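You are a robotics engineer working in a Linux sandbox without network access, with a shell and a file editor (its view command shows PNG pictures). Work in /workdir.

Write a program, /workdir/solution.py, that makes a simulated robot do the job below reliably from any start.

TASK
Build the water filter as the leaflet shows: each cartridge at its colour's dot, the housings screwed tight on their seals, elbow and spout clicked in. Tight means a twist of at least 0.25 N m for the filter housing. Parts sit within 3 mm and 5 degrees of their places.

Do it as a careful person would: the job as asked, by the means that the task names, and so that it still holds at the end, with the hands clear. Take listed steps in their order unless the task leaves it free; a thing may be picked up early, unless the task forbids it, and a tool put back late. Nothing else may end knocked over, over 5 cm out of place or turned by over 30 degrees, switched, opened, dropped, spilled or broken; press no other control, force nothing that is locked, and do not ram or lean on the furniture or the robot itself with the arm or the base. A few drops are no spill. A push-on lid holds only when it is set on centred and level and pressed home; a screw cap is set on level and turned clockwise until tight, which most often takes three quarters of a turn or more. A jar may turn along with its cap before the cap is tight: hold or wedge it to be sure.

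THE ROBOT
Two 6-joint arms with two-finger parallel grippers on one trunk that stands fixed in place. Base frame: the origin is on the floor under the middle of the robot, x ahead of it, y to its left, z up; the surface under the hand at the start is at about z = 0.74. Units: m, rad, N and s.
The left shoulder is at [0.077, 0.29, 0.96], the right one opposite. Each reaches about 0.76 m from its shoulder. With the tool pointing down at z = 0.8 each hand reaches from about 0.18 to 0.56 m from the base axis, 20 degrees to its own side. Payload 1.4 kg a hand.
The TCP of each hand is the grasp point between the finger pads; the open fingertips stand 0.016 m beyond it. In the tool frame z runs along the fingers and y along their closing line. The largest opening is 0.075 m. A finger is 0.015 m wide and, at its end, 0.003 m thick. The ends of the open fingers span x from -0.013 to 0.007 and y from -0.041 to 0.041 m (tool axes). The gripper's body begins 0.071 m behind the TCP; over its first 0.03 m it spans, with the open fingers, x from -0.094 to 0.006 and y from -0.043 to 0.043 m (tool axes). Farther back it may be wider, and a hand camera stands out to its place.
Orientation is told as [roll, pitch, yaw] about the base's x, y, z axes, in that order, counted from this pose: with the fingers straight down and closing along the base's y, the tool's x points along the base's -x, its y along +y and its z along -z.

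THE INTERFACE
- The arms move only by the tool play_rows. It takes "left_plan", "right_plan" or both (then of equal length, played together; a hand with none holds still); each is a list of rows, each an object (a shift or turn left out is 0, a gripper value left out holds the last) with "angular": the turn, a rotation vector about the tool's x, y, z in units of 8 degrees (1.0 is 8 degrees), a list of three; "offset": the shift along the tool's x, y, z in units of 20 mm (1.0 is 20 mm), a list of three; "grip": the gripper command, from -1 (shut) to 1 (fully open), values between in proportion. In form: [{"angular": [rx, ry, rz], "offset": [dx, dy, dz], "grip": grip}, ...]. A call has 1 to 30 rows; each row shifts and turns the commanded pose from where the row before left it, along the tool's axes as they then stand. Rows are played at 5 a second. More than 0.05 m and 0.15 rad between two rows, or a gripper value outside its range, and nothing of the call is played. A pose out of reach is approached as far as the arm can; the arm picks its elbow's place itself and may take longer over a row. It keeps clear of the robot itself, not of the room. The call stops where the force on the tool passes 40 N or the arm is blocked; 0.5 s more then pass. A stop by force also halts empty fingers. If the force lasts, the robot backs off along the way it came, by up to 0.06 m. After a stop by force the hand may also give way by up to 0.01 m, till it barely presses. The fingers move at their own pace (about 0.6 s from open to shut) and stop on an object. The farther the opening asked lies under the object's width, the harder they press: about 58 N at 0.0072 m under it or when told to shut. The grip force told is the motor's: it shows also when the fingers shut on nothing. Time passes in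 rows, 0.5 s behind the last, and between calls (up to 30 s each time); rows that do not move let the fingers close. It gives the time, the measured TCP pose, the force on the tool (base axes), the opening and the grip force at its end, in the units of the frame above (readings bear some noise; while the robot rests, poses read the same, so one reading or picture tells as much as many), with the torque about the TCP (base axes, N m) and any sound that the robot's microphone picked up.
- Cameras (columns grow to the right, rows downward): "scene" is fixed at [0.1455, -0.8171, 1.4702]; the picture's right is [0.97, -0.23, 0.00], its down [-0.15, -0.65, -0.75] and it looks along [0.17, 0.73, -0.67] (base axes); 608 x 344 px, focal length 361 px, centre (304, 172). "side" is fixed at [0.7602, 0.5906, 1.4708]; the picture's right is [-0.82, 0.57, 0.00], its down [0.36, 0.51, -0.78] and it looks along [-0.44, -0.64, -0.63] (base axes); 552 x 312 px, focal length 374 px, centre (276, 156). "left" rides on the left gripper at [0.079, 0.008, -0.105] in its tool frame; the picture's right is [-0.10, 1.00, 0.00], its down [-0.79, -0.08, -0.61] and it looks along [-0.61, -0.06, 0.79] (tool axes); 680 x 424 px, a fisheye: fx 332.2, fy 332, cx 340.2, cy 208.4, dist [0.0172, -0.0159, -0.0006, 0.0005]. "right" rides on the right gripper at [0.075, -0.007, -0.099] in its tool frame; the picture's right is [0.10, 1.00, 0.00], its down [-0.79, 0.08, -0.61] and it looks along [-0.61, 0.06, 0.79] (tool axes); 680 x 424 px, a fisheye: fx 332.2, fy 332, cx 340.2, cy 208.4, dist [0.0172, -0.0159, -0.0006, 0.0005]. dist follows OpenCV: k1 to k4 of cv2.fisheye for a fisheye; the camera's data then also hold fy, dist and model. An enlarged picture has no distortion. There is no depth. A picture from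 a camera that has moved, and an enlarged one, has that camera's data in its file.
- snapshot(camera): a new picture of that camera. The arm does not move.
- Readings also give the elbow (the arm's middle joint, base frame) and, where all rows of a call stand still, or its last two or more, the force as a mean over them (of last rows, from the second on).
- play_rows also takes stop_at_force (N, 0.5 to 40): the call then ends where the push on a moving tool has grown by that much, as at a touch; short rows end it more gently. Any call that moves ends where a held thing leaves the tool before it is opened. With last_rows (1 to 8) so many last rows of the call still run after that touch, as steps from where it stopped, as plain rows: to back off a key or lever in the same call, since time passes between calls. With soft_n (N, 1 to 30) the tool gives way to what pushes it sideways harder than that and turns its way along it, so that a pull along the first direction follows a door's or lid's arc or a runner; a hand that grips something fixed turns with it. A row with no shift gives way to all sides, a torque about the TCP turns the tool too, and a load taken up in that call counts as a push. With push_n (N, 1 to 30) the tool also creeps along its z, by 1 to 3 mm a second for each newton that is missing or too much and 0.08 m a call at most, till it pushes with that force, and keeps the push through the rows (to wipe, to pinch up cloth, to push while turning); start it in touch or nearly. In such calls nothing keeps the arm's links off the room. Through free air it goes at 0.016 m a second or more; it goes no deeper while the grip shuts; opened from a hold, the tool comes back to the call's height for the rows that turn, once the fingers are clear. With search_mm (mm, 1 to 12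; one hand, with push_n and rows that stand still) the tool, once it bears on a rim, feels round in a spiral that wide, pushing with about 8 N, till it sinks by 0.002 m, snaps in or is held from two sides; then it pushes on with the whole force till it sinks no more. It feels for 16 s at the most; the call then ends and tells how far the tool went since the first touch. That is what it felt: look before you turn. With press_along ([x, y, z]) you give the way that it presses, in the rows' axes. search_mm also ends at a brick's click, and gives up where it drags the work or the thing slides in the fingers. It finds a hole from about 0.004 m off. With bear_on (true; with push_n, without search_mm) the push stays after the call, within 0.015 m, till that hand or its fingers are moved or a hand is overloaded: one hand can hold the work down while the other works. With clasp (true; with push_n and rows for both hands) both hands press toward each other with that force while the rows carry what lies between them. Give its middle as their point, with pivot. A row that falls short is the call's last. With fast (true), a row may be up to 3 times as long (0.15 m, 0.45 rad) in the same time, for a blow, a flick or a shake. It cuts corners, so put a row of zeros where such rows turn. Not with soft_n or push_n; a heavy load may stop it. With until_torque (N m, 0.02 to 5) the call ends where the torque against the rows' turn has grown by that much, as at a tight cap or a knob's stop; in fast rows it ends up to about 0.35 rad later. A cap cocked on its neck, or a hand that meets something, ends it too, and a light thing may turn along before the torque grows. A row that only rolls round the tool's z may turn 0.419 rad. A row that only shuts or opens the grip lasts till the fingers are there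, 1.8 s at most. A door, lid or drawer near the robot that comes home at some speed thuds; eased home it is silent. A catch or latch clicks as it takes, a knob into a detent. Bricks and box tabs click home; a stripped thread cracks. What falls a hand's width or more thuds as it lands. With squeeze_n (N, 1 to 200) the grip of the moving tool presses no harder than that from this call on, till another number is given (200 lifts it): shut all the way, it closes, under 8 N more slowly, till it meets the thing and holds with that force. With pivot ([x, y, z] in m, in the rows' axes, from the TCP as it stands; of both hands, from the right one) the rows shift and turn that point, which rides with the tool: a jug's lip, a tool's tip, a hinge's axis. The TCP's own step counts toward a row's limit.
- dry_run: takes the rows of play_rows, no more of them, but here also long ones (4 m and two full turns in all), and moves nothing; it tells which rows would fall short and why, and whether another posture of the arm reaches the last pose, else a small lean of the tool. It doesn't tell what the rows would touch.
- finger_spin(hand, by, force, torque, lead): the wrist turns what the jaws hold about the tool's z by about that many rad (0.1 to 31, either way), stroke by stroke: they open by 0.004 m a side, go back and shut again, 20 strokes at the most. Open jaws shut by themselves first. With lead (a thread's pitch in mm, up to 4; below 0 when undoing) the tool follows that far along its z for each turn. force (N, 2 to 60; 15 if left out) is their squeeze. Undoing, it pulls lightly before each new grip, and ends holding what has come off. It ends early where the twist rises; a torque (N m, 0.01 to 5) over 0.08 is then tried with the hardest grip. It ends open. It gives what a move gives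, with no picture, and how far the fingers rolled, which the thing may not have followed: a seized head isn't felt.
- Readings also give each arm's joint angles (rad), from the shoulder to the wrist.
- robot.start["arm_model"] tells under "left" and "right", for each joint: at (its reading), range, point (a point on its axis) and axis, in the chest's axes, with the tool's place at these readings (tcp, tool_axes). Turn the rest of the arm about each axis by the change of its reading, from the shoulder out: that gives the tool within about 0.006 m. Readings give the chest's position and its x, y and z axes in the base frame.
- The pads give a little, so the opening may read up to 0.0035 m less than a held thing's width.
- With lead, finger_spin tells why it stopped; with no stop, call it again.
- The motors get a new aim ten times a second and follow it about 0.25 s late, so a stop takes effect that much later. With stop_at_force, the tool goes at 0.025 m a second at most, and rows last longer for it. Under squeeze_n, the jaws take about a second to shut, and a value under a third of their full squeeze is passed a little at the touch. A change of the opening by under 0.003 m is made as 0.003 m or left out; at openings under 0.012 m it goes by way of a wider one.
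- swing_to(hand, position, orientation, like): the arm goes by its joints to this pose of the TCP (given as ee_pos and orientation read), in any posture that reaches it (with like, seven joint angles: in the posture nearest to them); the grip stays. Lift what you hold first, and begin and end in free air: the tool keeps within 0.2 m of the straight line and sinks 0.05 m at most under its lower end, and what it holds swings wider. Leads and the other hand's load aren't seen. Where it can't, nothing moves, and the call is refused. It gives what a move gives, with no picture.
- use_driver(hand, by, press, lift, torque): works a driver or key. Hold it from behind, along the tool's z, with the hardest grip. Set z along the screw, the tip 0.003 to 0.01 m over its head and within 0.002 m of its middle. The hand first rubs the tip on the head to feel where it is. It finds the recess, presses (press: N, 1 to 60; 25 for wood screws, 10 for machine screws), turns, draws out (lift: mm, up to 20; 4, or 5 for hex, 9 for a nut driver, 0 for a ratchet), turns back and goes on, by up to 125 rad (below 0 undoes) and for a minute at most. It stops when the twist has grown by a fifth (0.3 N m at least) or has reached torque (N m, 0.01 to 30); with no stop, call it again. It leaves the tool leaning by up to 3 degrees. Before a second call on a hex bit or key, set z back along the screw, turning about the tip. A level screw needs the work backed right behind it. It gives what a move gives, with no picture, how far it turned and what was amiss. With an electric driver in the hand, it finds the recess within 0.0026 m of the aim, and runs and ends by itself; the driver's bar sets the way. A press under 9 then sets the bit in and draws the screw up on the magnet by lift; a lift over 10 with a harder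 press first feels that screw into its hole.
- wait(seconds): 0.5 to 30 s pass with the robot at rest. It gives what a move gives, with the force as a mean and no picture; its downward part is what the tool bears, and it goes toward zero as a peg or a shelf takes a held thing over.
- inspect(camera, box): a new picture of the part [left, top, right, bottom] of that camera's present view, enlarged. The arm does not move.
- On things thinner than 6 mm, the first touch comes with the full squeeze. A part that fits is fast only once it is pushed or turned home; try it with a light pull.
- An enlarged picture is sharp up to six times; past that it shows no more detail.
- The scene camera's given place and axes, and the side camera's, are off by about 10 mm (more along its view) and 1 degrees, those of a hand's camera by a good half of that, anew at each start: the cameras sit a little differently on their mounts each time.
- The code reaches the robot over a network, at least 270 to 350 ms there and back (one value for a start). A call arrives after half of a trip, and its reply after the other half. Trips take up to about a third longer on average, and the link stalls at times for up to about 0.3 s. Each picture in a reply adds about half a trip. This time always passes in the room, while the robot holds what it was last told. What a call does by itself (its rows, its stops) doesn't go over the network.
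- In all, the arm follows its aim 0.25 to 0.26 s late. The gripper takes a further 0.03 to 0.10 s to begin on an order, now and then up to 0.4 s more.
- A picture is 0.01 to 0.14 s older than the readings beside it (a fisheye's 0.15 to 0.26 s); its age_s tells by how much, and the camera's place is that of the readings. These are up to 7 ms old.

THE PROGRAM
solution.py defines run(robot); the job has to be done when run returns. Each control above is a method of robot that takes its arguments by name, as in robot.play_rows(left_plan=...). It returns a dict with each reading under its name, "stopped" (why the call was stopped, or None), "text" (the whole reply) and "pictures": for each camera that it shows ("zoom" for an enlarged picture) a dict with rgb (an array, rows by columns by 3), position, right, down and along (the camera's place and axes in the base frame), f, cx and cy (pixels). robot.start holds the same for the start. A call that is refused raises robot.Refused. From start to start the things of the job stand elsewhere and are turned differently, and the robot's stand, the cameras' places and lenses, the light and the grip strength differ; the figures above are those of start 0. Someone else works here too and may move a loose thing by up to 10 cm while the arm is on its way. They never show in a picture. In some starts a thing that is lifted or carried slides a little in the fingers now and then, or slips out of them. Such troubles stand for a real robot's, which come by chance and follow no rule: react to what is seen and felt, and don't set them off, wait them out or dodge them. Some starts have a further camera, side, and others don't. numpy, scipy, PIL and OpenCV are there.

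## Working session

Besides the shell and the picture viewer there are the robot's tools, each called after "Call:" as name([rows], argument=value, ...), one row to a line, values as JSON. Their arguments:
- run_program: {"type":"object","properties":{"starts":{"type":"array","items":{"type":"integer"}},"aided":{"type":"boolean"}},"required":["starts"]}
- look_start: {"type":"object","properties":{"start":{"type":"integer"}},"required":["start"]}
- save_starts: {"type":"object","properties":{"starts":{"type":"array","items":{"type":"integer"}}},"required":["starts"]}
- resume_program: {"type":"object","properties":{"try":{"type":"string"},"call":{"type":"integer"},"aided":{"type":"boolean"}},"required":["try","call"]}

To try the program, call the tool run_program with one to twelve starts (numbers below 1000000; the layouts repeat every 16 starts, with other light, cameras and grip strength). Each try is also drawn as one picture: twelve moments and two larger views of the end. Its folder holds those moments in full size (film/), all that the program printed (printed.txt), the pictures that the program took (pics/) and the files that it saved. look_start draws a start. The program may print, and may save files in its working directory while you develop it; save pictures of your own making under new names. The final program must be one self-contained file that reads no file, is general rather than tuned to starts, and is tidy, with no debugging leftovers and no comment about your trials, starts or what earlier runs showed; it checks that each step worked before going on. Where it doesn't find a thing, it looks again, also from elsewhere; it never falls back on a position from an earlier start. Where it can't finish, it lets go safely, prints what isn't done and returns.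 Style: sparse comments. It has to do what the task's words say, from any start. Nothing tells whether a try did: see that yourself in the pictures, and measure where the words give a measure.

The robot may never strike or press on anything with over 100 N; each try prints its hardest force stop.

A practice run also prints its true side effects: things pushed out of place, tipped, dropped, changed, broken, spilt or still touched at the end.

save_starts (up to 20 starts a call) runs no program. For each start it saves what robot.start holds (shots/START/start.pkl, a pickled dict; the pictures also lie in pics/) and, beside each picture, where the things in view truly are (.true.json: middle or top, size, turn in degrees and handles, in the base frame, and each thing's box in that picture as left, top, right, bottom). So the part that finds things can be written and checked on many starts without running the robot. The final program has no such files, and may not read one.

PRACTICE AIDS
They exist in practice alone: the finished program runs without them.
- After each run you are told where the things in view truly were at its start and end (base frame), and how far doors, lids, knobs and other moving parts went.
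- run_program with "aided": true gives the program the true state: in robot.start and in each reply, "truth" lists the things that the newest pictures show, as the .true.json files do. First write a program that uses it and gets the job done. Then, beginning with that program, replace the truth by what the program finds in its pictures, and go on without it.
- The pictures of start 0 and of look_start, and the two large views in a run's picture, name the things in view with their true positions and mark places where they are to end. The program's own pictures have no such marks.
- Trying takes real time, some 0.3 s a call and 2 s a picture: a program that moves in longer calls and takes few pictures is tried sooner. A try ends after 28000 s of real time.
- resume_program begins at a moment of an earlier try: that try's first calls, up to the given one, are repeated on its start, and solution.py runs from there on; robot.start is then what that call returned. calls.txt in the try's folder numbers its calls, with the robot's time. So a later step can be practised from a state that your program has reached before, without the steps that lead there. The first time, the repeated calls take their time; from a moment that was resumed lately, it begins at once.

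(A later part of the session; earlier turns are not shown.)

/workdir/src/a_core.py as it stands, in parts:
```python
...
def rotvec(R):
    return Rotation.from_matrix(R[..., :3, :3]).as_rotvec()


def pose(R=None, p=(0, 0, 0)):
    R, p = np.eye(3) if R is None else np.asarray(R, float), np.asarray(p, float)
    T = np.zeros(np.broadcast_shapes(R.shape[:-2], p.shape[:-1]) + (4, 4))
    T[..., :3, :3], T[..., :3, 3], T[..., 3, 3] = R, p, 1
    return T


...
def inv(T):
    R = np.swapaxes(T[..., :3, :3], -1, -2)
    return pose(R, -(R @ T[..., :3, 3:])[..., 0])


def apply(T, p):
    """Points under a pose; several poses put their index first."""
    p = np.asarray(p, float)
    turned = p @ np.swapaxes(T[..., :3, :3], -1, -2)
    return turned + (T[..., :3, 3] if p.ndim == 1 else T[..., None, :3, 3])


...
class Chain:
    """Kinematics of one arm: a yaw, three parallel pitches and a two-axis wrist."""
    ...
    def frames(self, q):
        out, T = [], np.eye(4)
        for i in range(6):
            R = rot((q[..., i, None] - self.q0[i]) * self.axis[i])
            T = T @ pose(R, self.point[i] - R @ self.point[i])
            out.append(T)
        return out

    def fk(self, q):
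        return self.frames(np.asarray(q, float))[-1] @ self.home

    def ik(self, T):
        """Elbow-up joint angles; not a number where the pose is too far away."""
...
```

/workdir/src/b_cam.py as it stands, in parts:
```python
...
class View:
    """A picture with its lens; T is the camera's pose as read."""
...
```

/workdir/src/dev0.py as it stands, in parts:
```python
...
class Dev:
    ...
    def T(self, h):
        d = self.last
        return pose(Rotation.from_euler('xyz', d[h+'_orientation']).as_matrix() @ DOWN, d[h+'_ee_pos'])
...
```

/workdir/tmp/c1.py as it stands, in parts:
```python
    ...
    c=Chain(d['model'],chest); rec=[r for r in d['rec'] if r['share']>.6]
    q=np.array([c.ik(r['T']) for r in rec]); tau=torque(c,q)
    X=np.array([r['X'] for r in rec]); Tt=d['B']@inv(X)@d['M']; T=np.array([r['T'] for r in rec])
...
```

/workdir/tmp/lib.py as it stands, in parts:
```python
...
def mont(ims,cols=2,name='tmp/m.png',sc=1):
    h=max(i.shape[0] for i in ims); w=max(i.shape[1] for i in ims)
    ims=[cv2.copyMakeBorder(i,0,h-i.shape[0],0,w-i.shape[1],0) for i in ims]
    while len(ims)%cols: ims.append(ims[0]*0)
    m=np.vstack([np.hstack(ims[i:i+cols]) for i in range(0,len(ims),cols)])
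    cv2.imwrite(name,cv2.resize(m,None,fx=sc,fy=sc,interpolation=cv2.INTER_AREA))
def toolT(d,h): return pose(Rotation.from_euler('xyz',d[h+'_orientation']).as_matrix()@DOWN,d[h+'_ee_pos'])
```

```bash
cd /workdir; python - <<'E'
import pickle,numpy as np
np.set_printoptions(precision=1,suppress=True,linewidth=200,formatter={'float':lambda v:'%6.1f'%v})
A=pickle.load(open('runs/007_start4/fr.pkl','rb')); B=pickle.load(open('runs/007_start1/fr.pkl','rb'))
for a,b in zip(A,B):
    print(a[0][0],'%6.3f'%a[1],a[3]*1000,'err',(a[3]-a[2])*1000,np.array(a[4]),'| err',(b[3]-b[2])*1000)
E
```

```text
r  0.000 [   4.2  -12.7    6.1    9.1   -3.9    5.4] err [   4.2  -12.7    6.1    9.1   -3.9    5.4] [  -3.8   -0.9   -0.8] | err [   6.1  -10.3   12.0    3.8   -3.7    8.0]
r  0.005 [   6.1  -12.3    7.1    7.8   -2.8    6.9] err [   1.1  -17.3   12.1   -2.2  -12.8   -3.1] [  -1.9   -2.0    0.3] | err [   1.9  -12.4   12.5   -7.4  -11.8   -1.6]
r  0.010 [   9.3   -0.0   -3.4   15.8   14.5   14.7] err [  -0.7  -10.0    6.6   -4.2   -5.5   -5.3] [  -6.6   -4.5   -2.5] | err [   2.0  -12.9   12.0  -11.4   -2.3   -5.2]
r  0.015 [  10.1   -1.0   -2.7   14.9   19.9   25.2] err [  -4.9  -16.0   12.3  -15.1  -10.1   -4.8] [  -1.5   -3.1   -1.4] | err [  -0.6  -10.7    8.2   -9.1   -3.6   -6.3]
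r  0.020 [  16.3    8.2   -9.0   30.2   30.5   32.4] err [  -3.7  -11.8   11.0   -9.8   -9.5   -7.6] [  -6.8   -4.7   -2.3] | err [  -3.7  -11.0    7.0   -9.7   -8.8  -13.8]
r  0.025 [  24.5   10.3   -9.9   34.3   47.2   47.5] err [  -0.5  -14.7   15.1  -15.7   -2.8   -2.5] [  -4.0   -2.9   -1.5] | err [  -1.9  -10.9    8.4   -8.9   -8.1   -9.2]
r  0.030 [  23.6   17.4  -19.5   46.8   45.9   47.8] err [  -6.4  -12.6   10.5  -13.2  -14.1  -12.2] [  -0.9   -1.2    0.5] | err [  -4.3   -9.9    6.8   -8.4  -11.0   -9.1]
r  0.040 [  36.9   27.3  -29.0   68.4   69.5   73.8] err [  -3.1  -12.7   11.0  -11.6  -10.5   -6.2] [  -4.4   -3.2   -0.4] | err [  -4.5  -11.2    7.6   -9.3   -7.3   -9.0]
r  0.035 [  36.3   25.1  -28.0   67.5   69.6   73.1] err [   1.3   -9.9    7.0   -2.5   -0.4    3.1] [  -1.8   -0.8   -0.7] | err [  -1.8   -7.0    3.1    0.8    1.6   -1.0]
r  0.030 [  32.0   25.1  -28.2   66.3   64.4   64.1] err [   2.0   -4.9    1.8    6.3    4.4    4.1] [  -0.7    0.0   -0.3] | err [  -0.1   -2.9   -1.4    9.2    3.1    5.9]
r  0.025 [  29.5   24.4  -28.5   58.5   57.1   58.2] err [   4.5   -0.6   -3.5    8.5    7.1    8.2] [   5.8    4.7    2.7] | err [   2.4    1.2   -6.1    9.1    6.6    9.0]
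r  0.020 [  25.5   26.0  -25.9   52.5   54.6   50.4] err [   5.5    6.0   -5.9   12.5   14.6   10.4] [   1.2    1.8    0.7] | err [   1.9    5.3   -8.4   12.7    4.6    7.8]
r  0.015 [  19.9   23.9  -18.0   39.9   41.9   38.9] err [   4.9    8.9   -3.0    9.9   11.9    8.9] [   1.5    1.5   -0.1] | err [   3.1   11.0   -3.2    6.8    6.1    7.2]
r  0.010 [  15.0   23.9  -13.2   26.0   32.8   24.5] err [   5.0   13.9   -3.2    6.0   12.8    4.5] [   5.5    3.4    0.6] | err [   7.6   16.0   -8.7   14.8    8.2    7.2]
r  0.005 [   8.6   16.7   -1.4   13.7   17.6   14.1] err [   3.6   11.7    3.6    3.7    7.6    4.1] [   4.1    3.1    0.7] | err [   6.3   13.3   -0.7    4.9   10.0   10.4]
r  0.000 [   6.3   17.9   -3.3   15.7   13.0   10.6] err [   6.3   17.9   -3.3   15.7   13.0   10.6] [   2.0    1.4    0.3] | err [   6.3   14.5    1.6    0.8   12.3    6.8]
r -0.005 [   1.0   12.8    0.7    2.2    3.2   -1.1] err [   6.0   17.8   -4.3   12.2   13.2    8.9] [   3.8    3.2    0.2] | err [   7.5   15.4    2.1   -1.1   12.5    5.2]
r -0.010 [  -5.1    5.8    8.9  -13.0  -10.0  -14.0] err [   4.9   15.8   -1.1    7.0   10.0    6.0] [   0.2    0.6    0.3] | err [   2.8   15.9    0.4   -0.1    7.1   10.5]
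r -0.020 [ -17.4   -2.2   15.4  -30.1  -33.9  -35.4] err [   2.6   17.8   -4.6    9.9    6.1    4.6] [   2.3    2.0    0.2] | err [   7.8   14.9   -5.1    5.7   12.5    9.1]
r -0.030 [ -25.2  -11.7   22.5  -46.0  -48.3  -53.5] err [   4.8   18.3   -7.5   14.0   11.7    6.5] [   9.3    5.2    2.9] | err [   7.6   17.2   -8.7   12.5   14.6    8.6]
r  0.030 [  28.1   14.8  -17.0   45.1   52.7   51.5] err [  -1.9  -15.2   13.0  -14.9   -7.3   -8.5] [  -0.5   -1.6    0.0] | err [  -4.1  -14.8   14.7  -13.7   -6.5   -9.2]
r  0.030 [  28.4   15.1  -16.9   44.9   52.8   51.7] err [  -1.6  -14.9   13.1  -15.1   -7.2   -8.3] [  -2.4   -2.6   -1.3] | err [  -2.9  -16.0   17.0  -16.8   -6.0   -9.2]
r  0.000 [   5.0   15.0   -3.0    9.0   11.7   10.3] err [   5.0   15.0   -3.0    9.0   11.7   10.3] [   4.5    3.1    1.1] | err [   5.7   15.0  -19.0   18.7    9.9    8.6]
r  0.100 [  97.9   89.4  -95.1  192.4  197.1  198.5] err [  -2.1  -10.6    4.9   -7.6   -2.9   -1.5] [  -5.5   -5.0   -2.5] | err [  -3.1  -17.6   20.2  -13.6   -9.7   -5.0]
r  0.000 [   5.8   14.1    2.3    4.4   11.0    7.6] err [   5.8   14.1    2.3    4.4   11.0    7.6] [   1.8    0.5   -0.7] | err [   1.3   21.2  -17.2   16.2    6.7    5.4]
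r -0.100 [ -95.4  -82.2   93.4 -186.7 -188.9 -192.2] err [   4.6   17.8   -6.6   13.3   11.1    7.8] [   6.2    2.5    1.6] | err [   3.6   18.1   -9.4   11.2    9.9    5.3]
r  0.000 [  -3.5  -17.0   16.9  -16.9   -5.9   -6.1] err [  -3.5  -17.0   16.9  -16.9   -5.9   -6.1] [  -2.4   -1.5   -0.5] | err [  -5.1  -13.9   16.3  -17.7   -9.1   -7.2]
r  0.000 [  -3.8  -17.0   16.5  -16.8   -8.1   -6.4] err [  -3.8  -17.0   16.5  -16.8   -8.1   -6.4] [  -3.0   -3.0   -0.9] | err [  -4.5  -13.1   14.8  -17.0   -8.8   -6.8]
l  0.000 [   2.4   17.8  -13.0    8.7   -3.9    4.6] err [   2.4   17.8  -13.0    8.7   -3.9    4.6] [   5.0   -0.5    1.4] | err [   1.8   14.8  -12.5   10.3   -3.5    7.0]
l  0.005 [   4.6   15.0   -5.8    9.2    0.5    6.9] err [  -0.4   10.0   -0.8   -0.8   -9.5   -3.1] [  -0.3    0.3   -0.5] | err [  -2.8    9.7   -7.0    0.4  -10.6   -2.6]
l  0.010 [   6.2   15.7   -9.1   13.4    9.7   11.5] err [  -3.8    5.7    0.9   -6.6  -10.3   -8.5] [   4.4   -0.5    0.1] | err [  -5.0    4.7    1.4   -8.0   -9.5   -3.8]
l  0.015 [   9.9   16.3   -8.5   21.6   21.0   21.3] err [  -5.1    1.3    6.5   -8.4   -9.0   -8.7] [   1.3    1.3   -1.1] | err [  -4.6    0.4    5.3  -12.0  -12.7   -5.3]
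l  0.020 [  15.2   16.2   -8.5   28.7   29.4   29.8] err [  -4.8   -3.8   11.5  -11.3  -10.6  -10.2] [  -2.7    1.3   -1.5] | err [  -3.1   -5.8   10.9  -15.7  -10.7   -3.7]
l  0.025 [  20.8   16.3  -12.3   36.6   38.5   40.4] err [  -4.2   -8.7   12.7  -13.4  -11.5   -9.6] [  -2.5    1.8   -1.2] | err [  -1.1   -9.5    9.3  -10.8   -6.6   -2.5]
l  0.030 [  22.1   19.9  -19.4   51.5   46.7   47.0] err [  -7.9  -10.1   10.6   -8.5  -13.3  -13.0] [  -3.8    1.3   -2.7] | err [  -3.5  -11.1   11.1  -12.0   -9.9   -4.6]
l  0.040 [  36.3   31.1  -30.6   71.5   69.9   68.8] err [  -3.7   -8.9    9.4   -8.5  -10.1  -11.2] [  -4.0    1.2   -1.5] | err [  -3.2  -12.8   11.1  -11.4   -7.6   -6.7]
l  0.035 [  34.3   32.9  -32.1   69.4   67.2   66.7] err [  -0.7   -2.1    2.9   -0.6   -2.8   -3.3] [   0.0   -0.5   -0.7] | err [   0.1   -7.0    5.7   -3.0   -1.5    1.5]
l  0.030 [  31.3   32.9  -32.6   67.3   64.8   67.7] err [   1.3    2.9   -2.6    7.3    4.8    7.7] [  -1.0    0.8    0.3] | err [   3.4   -2.6    1.4    5.9    6.3    3.7]
l  0.025 [  23.7   30.6  -31.2   64.5   53.5   51.8] err [  -1.3    5.6   -6.2   14.5    3.5    1.8] [   1.0   -0.9    0.6] | err [   1.8    2.8   -4.7   15.4    9.9    5.0]
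l  0.020 [  19.9   27.8  -24.1   46.9   46.7   41.8] err [  -0.1    7.8   -4.1    6.9    6.7    1.8] [   4.2   -1.4    0.3] | err [   3.1    8.6   -9.7   16.1   12.0    5.1]
l  0.015 [  18.7   30.3  -26.6   45.9   38.3   34.5] err [   3.7   15.3  -11.6   15.9    8.3    4.5] [   4.4   -0.7    2.0] | err [   2.8   11.8  -12.8   17.8   14.1    6.6]
l  0.010 [  11.4   22.2  -16.9   30.8   29.0   24.0] err [   1.4   12.2   -6.9   10.8    9.0    4.0] [   1.5   -1.5    0.4] | err [   4.1    7.9   -2.3    8.4   13.6    4.7]
l  0.005 [   9.9   15.4   -9.6   18.4   20.7   18.2] err [   4.9   10.4   -4.6    8.4   10.7    8.2] [   3.8   -1.3    0.6] | err [   4.8   13.8   -6.9   14.9   14.1    5.3]
l  0.000 [   6.4   13.2   -8.4   13.5   11.7    6.7] err [   6.4   13.2   -8.4   13.5   11.7    6.7] [   5.7   -1.9    0.4] | err [   4.8   14.5   -7.6    9.5   12.0    6.0]
l -0.005 [   0.9    8.5   -2.0    1.1    2.8    0.0] err [   5.9   13.5   -7.0   11.1   12.8   10.0] [   1.4   -1.9   -0.7] | err [   1.8   12.2   -4.8    8.8   10.4    3.9]
l -0.010 [  -4.4    2.1    2.8   -8.1   -7.5   -9.4] err [   5.6   12.1   -7.2   11.9   12.5   10.6] [   3.1   -1.5   -0.1] | err [   4.9   13.5   -8.3   13.0   15.0    8.0]
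l -0.020 [ -18.9   -9.1   12.3  -28.8  -33.8  -38.1] err [   1.1   10.9   -7.7   11.2    6.2    1.9] [   3.5   -0.9    0.7] | err [   2.4   13.5  -11.3   13.6    9.2    3.3]
l -0.030 [ -25.4  -15.4   21.0  -49.9  -53.0  -55.6] err [   4.6   14.6   -9.0   10.1    7.0    4.4] [   4.2   -0.4   -1.5] | err [   2.0   19.4  -16.0   21.9   11.0    4.0]
l  0.030 [  26.6   20.7  -19.0   47.9   52.7   53.5] err [  -3.4   -9.3   11.0  -12.1   -7.3   -6.5] [  -2.3    0.5   -0.6] | err [  -2.7  -10.6    7.3   -9.5   -7.9   -8.8]
l  0.030 [  26.8   19.8  -18.5   45.2   52.5   55.7] err [  -3.2  -10.2   11.5  -14.8   -7.5   -4.3] [  -3.4    1.7   -1.2] | err [  -2.5   -9.8    6.4   -9.4   -7.9   -8.6]
l  0.000 [   5.6   12.9   -7.4    7.0    7.7    7.8] err [   5.6   12.9   -7.4    7.0    7.7    7.8] [  -2.1   -0.7   -1.1] | err [   6.8   13.6   -7.7   12.7   13.7    7.1]
l  0.100 [  94.4   92.8  -91.4  191.1  191.0  187.1] err [  -5.6   -7.2    8.6   -8.9   -9.0  -12.9] [  -3.3    1.9   -1.8] | err [  -3.0  -12.5   16.7  -15.0   -8.9   -5.1]
l  0.000 [   4.3   12.9   -8.5    8.4    8.8    8.4] err [   4.3   12.9   -8.5    8.4    8.8    8.4] [   7.3   -3.2    2.2] | err [   5.7   13.0   -6.0    8.4   12.1    5.9]
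l -0.100 [ -97.1  -85.7   86.9 -184.1 -193.9 -191.6] err [   2.9   14.3  -13.1   15.9    6.1    8.4] [   4.3   -0.7    0.8] | err [   1.1   18.3  -18.0   20.4    8.9    3.7]
l  0.000 [  -6.6  -10.3   11.3   -9.5   -8.7   -9.7] err [  -6.6  -10.3   11.3   -9.5   -8.7   -9.7] [  -4.5    1.9   -0.7] | err [  -3.1  -13.2    8.1   -8.8  -10.8   -8.2]
l  0.000 [  -6.4   -9.3    9.4   -8.7   -9.7   -9.5] err [  -6.4   -9.3    9.4   -8.7   -9.7   -9.5] [  -5.6    3.8   -2.8] | err [  -2.8  -12.8    7.7   -8.7  -10.7   -8.0]
```

```bash
cd /workdir; sed -i "s/q=np.array(\[c.ik(r\['T'\]) for r in rec\])/q=np.array([r['q'] for r in rec])/" tmp/c1.py; python tmp/c1.py | grep -v backlash | cut -c1-170; python - <<'E'
exec(open('tmp/lib.py').read())
D=pickle.load(open('runs/004_start1/log.pkl','rb'))
c=Chain(D['model']['left'],pose(None,[0,0,.96]))
for l in [l for l in D['log'] if l['cam']=='left'][:8]:
    q=np.array(l['read']['left_joint angles'])[Chain.USED]; F=c.fk(q); T=toolT(l['read'],'left'); V=View(l['pic']).T
    E=inv(F)@T; M=inv(F)@V; M2=inv(T)@V
    print(E[:3,3]*1000,rotvec(E)*1000,M[:3,3]*1000,rotvec(M)*1000,M2[:3,3]*1000,rotvec(M2)*1000)
print(l['read']['left_joint angles'],l['read']['left_ee_pos'],l['pic']['position'],l['pic']['right'])
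E
```

```text
('runs/004_start7', 'left') 16 raw mean [-1.2  2.3 -6.1  0.3  0.6  1.1] sd [1.2 1.1 1.9 0.2 0.3 0.3] q read-ik 0.0
    off 49 [1.1  0.99 1.56 0.14 0.26 0.23] off [-0.6  0.7  0.3 -0.  -0.5  0.3] flex [ 0. -0. -0.  0.  0. -0.] bl [ 0. -0. -0.  0.  0. -0.]
    off+flex 46 [1.12 1.03 1.54 0.15 0.23 0.23] off [-0.6  0.6  0.   0.1 -0.6  0.3] flex [ 0.  -0.1  0.6  3.5 13.1 -3.2] bl [ 0. -0.  0.  0.  0. -0.]
('runs/004_start7', 'right') 16 raw mean [-0.2 -0.8 -3.3 -0.7 -1.2 -0.3] sd [0.8 1.2 1.1 0.5 0.5 0.3] q read-ik 0.0
    off 27 [0.86 1.15 1.19 0.24 0.32 0.19] off [ 0.2 -0.   0.8 -1.1  1.3  0.3] flex [-0.  0. -0. -0. -0. -0.] bl [ 0.  0.  0.  0. -0.  0.]
    off+flex 24 [0.85 1.12 1.06 0.24 0.31 0.19] off [ 0.3 -0.5  1.3 -1.1  1.3  0.3] flex [-0.   0.8 -1.6  7.   0.3  0.3] bl [ 0. -0. -0.  0.  0. -0.]
('runs/004_start1', 'left') 16 raw mean [ 0.1  0.4 -4.3  1.9 -1.1 -0.3] sd [0.8 1.4 0.9 0.2 0.2 0.4] q read-ik 0.0
    off 33 [0.86 0.95 0.94 0.2  0.16 0.16] off [ 0.4  0.2  0.7 -0.7  1.6 -0.9] flex [ 0. -0.  0.  0. -0. -0.] bl [-0. -0. -0.  0.  0.  0.]
    off+flex 30 [0.82 0.96 0.93 0.22 0.15 0.15] off [ 0.4  0.2  0.4 -0.6  1.6 -0.8] flex [ 0.  -0.   0.2  5.6  2.6  0.3] bl [ 0.  0.  0. -0.  0. -0.]
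('runs/004_start1', 'right') 14 raw mean [  3.2 -10.1  -9.6  -4.4   1.5   2.1] sd [2.  2.6 1.7 0.8 0.3 0.4] q read-ik 0.0
    off 52 [0.95 1.26 0.94 0.2  0.15 0.16] off [-0.3  0.7  0.1  2.9  1.8 -2.6] flex [ 0. -0. -0.  0. -0.  0.] bl [-0. -0. -0.  0. -0. -0.]
    off+flex 40 [1.01 1.51 0.77 0.27 0.14 0.16] off [-0.4  3.8 -2.2  3.2  1.6 -2.8] flex [ -0.   -2.6  -0.4  15.5 -21.2   5.4] bl [-0.  0. -0.  0. -0.  0.]
('runs/004_start2', 'left') 16 raw mean [-1.6 -4.2 -1.4 -0.7 -1.5 -3.1] sd [2.4 1.4 2.3 0.8 1.4 0.4] q read-ik 0.0
    off 45 [1.02 0.9  1.13 0.14 0.2  0.18] off [-0.1  0.1  0.7 -2.5 -1.4 -3.7] flex [-0.  0.  0.  0. -0.  0.] bl [0. 0. 0. 0. 0. 0.]
    off+flex 39 [1.15 0.91 1.01 0.14 0.24 0.16] off [ 0.  -1.3  1.9 -2.5 -1.5 -3.8] flex [-0.   1.4 -2.2  3.6 20.5 -3.5] bl [ 0.  0.  0.  0.  0. -0.]
('runs/004_start2', 'right') 16 raw mean [-0.2  0.1 -2.7  0.7 -0.3 -2.7] sd [1.5 1.1 0.5 0.8 1.  0.4] q read-ik 0.0
    off 27 [0.63 0.87 0.71 0.16 0.2  0.13] off [ 0.1 -0.1  0.8 -0.9  0.7  3.2] flex [ 0.  0. -0.  0. -0. -0.] bl [-0. -0. -0.  0.  0. -0.]
    off+flex 24 [0.69 0.87 0.65 0.14 0.21 0.14] off [ 0.1 -0.6  0.8 -0.9  0.7  3.1] flex [ 0.   0.6  0.2  3.7  8.2 -2.4] bl [-0.  0.  0.  0. -0. -0.]
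('runs/004_start13', 'left') 16 raw mean [ 0.9  4.7 -6.3  0.3  1.4  0.3] sd [0.8 1.9 2.2 0.3 0.3 0.3] q read-ik 0.0
    off 46 [1.01 1.07 1.38 0.18 0.26 0.19] off [-0.8  0.4  0.6  0.3 -0.9  0.2] flex [-0. -0.  0.  0. -0.  0.] bl [ 0. -0. -0. -0.  0.  0.]
    off+flex 42 [0.86 1.17 1.33 0.22 0.23 0.19] off [-0.8  1.1  0.2  0.4 -0.9  0.3] flex [ 0.  -0.8 -0.4  2.7 -3.9 -2.9] bl [-0. -0. -0. -0. -0. -0.]
('runs/004_start13', 'right') 16 raw mean [-1.1 -0.2 -4.5  0.1  0.3  2.3] sd [1.2 1.1 2.7 0.8 1.1 0.5] q read-ik 0.0
    off 35 [0.84 0.99 1.35 0.12 0.18 0.13] off [-0.6  0.2  0.6 -0.9 -1.8 -3.1] flex [ 0. -0.  0.  0.  0. -0.] bl [ 0. -0.  0. -0. -0.  0.]
    off+flex 33 [0.82 0.96 1.25 0.12 0.17 0.13] off [-0.6  0.   0.7 -0.8 -1.8 -3.1] flex [-0.   0.5 -1.   7.9 -0.3 -3.3] bl [-0. -0. -0.  0. -0. -0.]
[-0.354   0.2241  0.3555] [-0.803  -0.4722 -1.0561] [  78.4187    7.2677 -104.5225] [-494.7179 -546.2303 1599.7531] [  78.7157    7.211  -104.9095] [-493.5128 -546.8402 1600.5638]
[-0.1014 -0.1772  0.3618] [-0.803  -0.4722 -1.0561] [  78.6534    7.1253 -104.5212] [-494.3041 -546.7349 1600.8965] [  78.6974    7.4699 -104.9143] [-493.0988 -547.3453 1601.7067]
[-0.101  -0.0772  0.3599] [-0.803  -0.4722 -1.0561] [  78.6534    7.1253 -104.5212] [-494.3594 -546.6883 1600.9613] [  78.6971    7.3699 -104.9124] [-493.1541 -547.2988 1601.7716]
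[-0.2419 -0.2344  0.2896] [ 0.0313 -0.0525 -1.5701] [  78.6757    7.0354 -104.5927] [-494.8729 -544.8086 1599.4767] [  78.9006    7.3904 -104.8866] [-494.5345 -545.2537 1600.9916]
[-0.0239  0.497   0.2928] [-2.3475  0.5767 -1.0703] [  78.5312    7.971  -104.3799] [-495.7176 -545.1591 1599.6338] [  78.6073    7.8038 -104.6095] [-494.2175 -547.7625 1599.7496]
[ 0.0443 -0.0613 -0.2407] [-0.8217 -1.3592  0.796 ] [  78.6585    7.0508 -104.8358] [-495.1698 -547.2622 1600.0782] [  78.4776    7.1356 -104.696 ] [-493.5976 -546.6179 1599.2697]
[-0.6928  0.0636 -0.2995] [-0.489  -0.8829  1.4339] [  78.0011    8.0964 -104.5931] [-497.0823 -549.8043 1601.1146] [  78.6133    7.9711 -104.3592] [-496.2823 -549.0522 1599.7323]
[-0.5883  0.1115 -0.1537] [-1.1382 -0.4062  2.0017] [  78.2979    8.0955 -104.9359] [-496.9127 -549.2633 1601.6604] [  78.8596    7.9454 -104.8052] [-496.1362 -549.1893 1599.4325]
[0.412, 0.848, 0.0, 0.908, 1.285, 1.237, -0.513] [0.4643, 0.086, 0.9079] [0.4285 0.1862 0.985 ] [ 0.8577  0.4693 -0.2098]
```

```bash
cd /workdir; python - <<'E'
exec(open('tmp/lib.py').read())
C=pickle.load(open('tmp/cal.pkl','rb'))
for key,d in C.items():
    h=key[1]; c=Chain(d['model'],pose(None,[0,0,.96])); E=[];Tq=[]
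    for r in d['rec']:
        q=r['q']; F=c.frames(q); T=c.fk(q)
        ax=np.array([F[j][:3,:3]@c.axis[j] for j in range(6)]); pt=np.array([apply(F[j],c.point[j]) for j in range(6)])
        tau=np.cross(ax,T[:3,3]-pt)@r['read'][h+'_force']+ax@r['read'][h+'_moment']
        E.append((q+c.ik(r['T']))/2-c.ik(r['cmd'])); Tq.append(tau)
    E=np.array(E);Tq=np.array(Tq)
    print(key,'kp',np.array([np.polyfit(E[:,j],Tq[:,j],1)[0] for j in range(6)]).round(0),'corr',np.array([np.corrcoef(E[:,j],Tq[:,j])[0,1] for j in range(6)]).round(2),'band',(np.percentile(abs(E),75,axis=0)*1000).round(0),'tau',np.percentile(abs(Tq),75,axis=0).round(2))
E
```

```text
('runs/004_start7', 'left') kp [   5.  -30.  122. -103.    4.   13.] corr [ 0.03 -0.76  0.96 -0.82  0.26  0.5 ] band [ 3. 19. 16. 12. 12. 10.] tau [0.58 0.92 1.89 1.44 0.19 0.28]
('runs/004_start7', 'right') kp [ 87. -21. 123. -50.   3.  15.] corr [ 0.52 -0.6   0.81 -0.39  0.21  0.62] band [ 3. 15. 11. 12. 13.  8.] tau [0.54 0.6  1.71 1.28 0.15 0.24]
('runs/004_start1', 'left') kp [ -7. -25. 102. -67.   2.   7.] corr [-0.06 -0.66  0.79 -0.73  0.27  0.34] band [ 3. 15. 13. 12. 12.  7.] tau [0.37 0.84 1.69 1.3  0.1  0.18]
('runs/004_start1', 'right') kp [122. -26. 115. -94.   6.   9.] corr [ 0.63 -0.62  0.92 -0.84  0.31  0.37] band [ 4. 17. 14. 12.  9. 10.] tau [0.66 0.8  1.92 1.48 0.15 0.21]
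('runs/004_start2', 'left') kp [ -38.   -7.  101. -105.    4.   18.] corr [-0.25 -0.15  0.89 -0.68  0.21  0.74] band [ 3. 18. 16. 10.  9.  7.] tau [0.46 0.92 1.84 1.39 0.13 0.2 ]
('runs/004_start2', 'right') kp [ 102.  -35.  125. -109.   -2.   16.] corr [ 0.5  -0.86  0.91 -0.9  -0.11  0.81] band [ 4. 16. 13. 11. 11.  9.] tau [0.53 0.83 1.94 1.48 0.15 0.24]
('runs/004_start13', 'left') kp [  7. -23. 109. -61.   4.  17.] corr [ 0.06 -0.54  0.86 -0.67  0.31  0.62] band [ 4. 16. 14. 14. 12.  8.] tau [0.41 0.87 1.88 1.46 0.16 0.23]
('runs/004_start13', 'right') kp [  60.  -28.  159. -102.    0.    9.] corr [ 0.42 -0.6   0.92 -0.66  0.03  0.35] band [ 5. 16. 11.  8. 13.  7.] tau [0.66 0.94 2.01 1.49 0.19 0.25]
```

```bash
cd /workdir; cat tmp/geo.py; python - <<'E'
exec(open('tmp/lib.py').read())
L=pickle.load(open('runs/005_start7/log.pkl','rb'))['log']
ims=[]
for tag,box in (('elbow2_z',(220,250,450,480)),('spout2_z',(200,260,430,490)),('spout3_z',(200,280,430,510)),('in2_z',(190,190,490,490)),('out2_z',(190,190,490,490)),('hh0_z',(0,0,680,680)),('hh1_z',(0,0,680,680)),('hh2_z',(0,0,680,680))):
    l=[l for l in L if l['tag']==tag][0]; im=l['pic']['rgb'][:,:,::-1]
    print(tag,im.shape,l['pic']['f'])
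    ims.append(cv2.resize(im[box[1]:box[3],box[0]:box[2]],(470,470),interpolation=cv2.INTER_CUBIC))
mont(ims,4)
E
```

```text
def geofit(views, Xs, shape, G, keys, reaches=(8,6,5,4,3,2,2,2), prior=None):
    """joint fit of geometry keys and per-view poses"""
    G=dict(G); Xs=list(Xs); G0=dict(G)
    for reach in reaches:
        K=len(keys); S=np.zeros((K,K)); g=np.zeros(K); store=[]; tot=[]
        for v,X in zip(views,Xs):
            eye=inv(X)[:3,3]; rows=shape(eye,G); uv,n,ok=place_outline(v,X,rows)
            d,st=find_edges(v,uv[ok],n[ok],rows[ok,9:12],reach*v.zoom**.5)
            n=n[ok]; uv=uv[ok]; r=-d
            w=np.clip(st/0.06-.3,0,1)/(1+(r/max(.4*reach,.7))**2)**2
            Jp=np.stack([((v.pixel(apply(nudge(e)@X,rows[ok,:3]))-uv)*n).sum(1)/1e-5 for e in np.eye(6)*1e-5],1)
            Jg=np.stack([((v.pixel(apply(X,shape(eye,{**G,k:G[k]+1e-5})[ok,:3]))-uv)*n).sum(1)/1e-5 for k in keys],1)
            A=Jp.T@(Jp*w[:,None])+np.diag(np.array([.003]*3+[.02]*3)**-2.0); Bm=Jp.T@(Jg*w[:,None]); a=Jp.T@(w*r)
            Ai=np.linalg.inv(A)
            S+=Jg.T@(Jg*w[:,None])-Bm.T@Ai@Bm; g+=Jg.T@(w*r)-Bm.T@Ai@a
            store.append((Ai,Bm,a)); tot.append(np.mean((abs(r)<.8)&(st>.03)))
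        dg=-np.linalg.solve(S+np.eye(K)/.001**2,g)
        for k,x in zip(keys,dg): G[k]+=x
        Xs=[nudge(-Ai@(a+Bm@dg))@X for X,(Ai,Bm,a) in zip(Xs,store)]
    print(round(np.mean(tot),3),{k:round(G[k]*1000,2) for k in G})
    return G,Xs
elbow2_z (680, 680, 3) 759.5
spout2_z (680, 680, 3) 883.9
spout3_z (680, 680, 3) 891.6
in2_z (680, 680, 3) 793.1
out2_z (680, 680, 3) 791.5
hh0_z (680, 680, 3) 658.9
hh1_z (680, 680, 3) 658.9
hh2_z (680, 680, 3) 654.1
```

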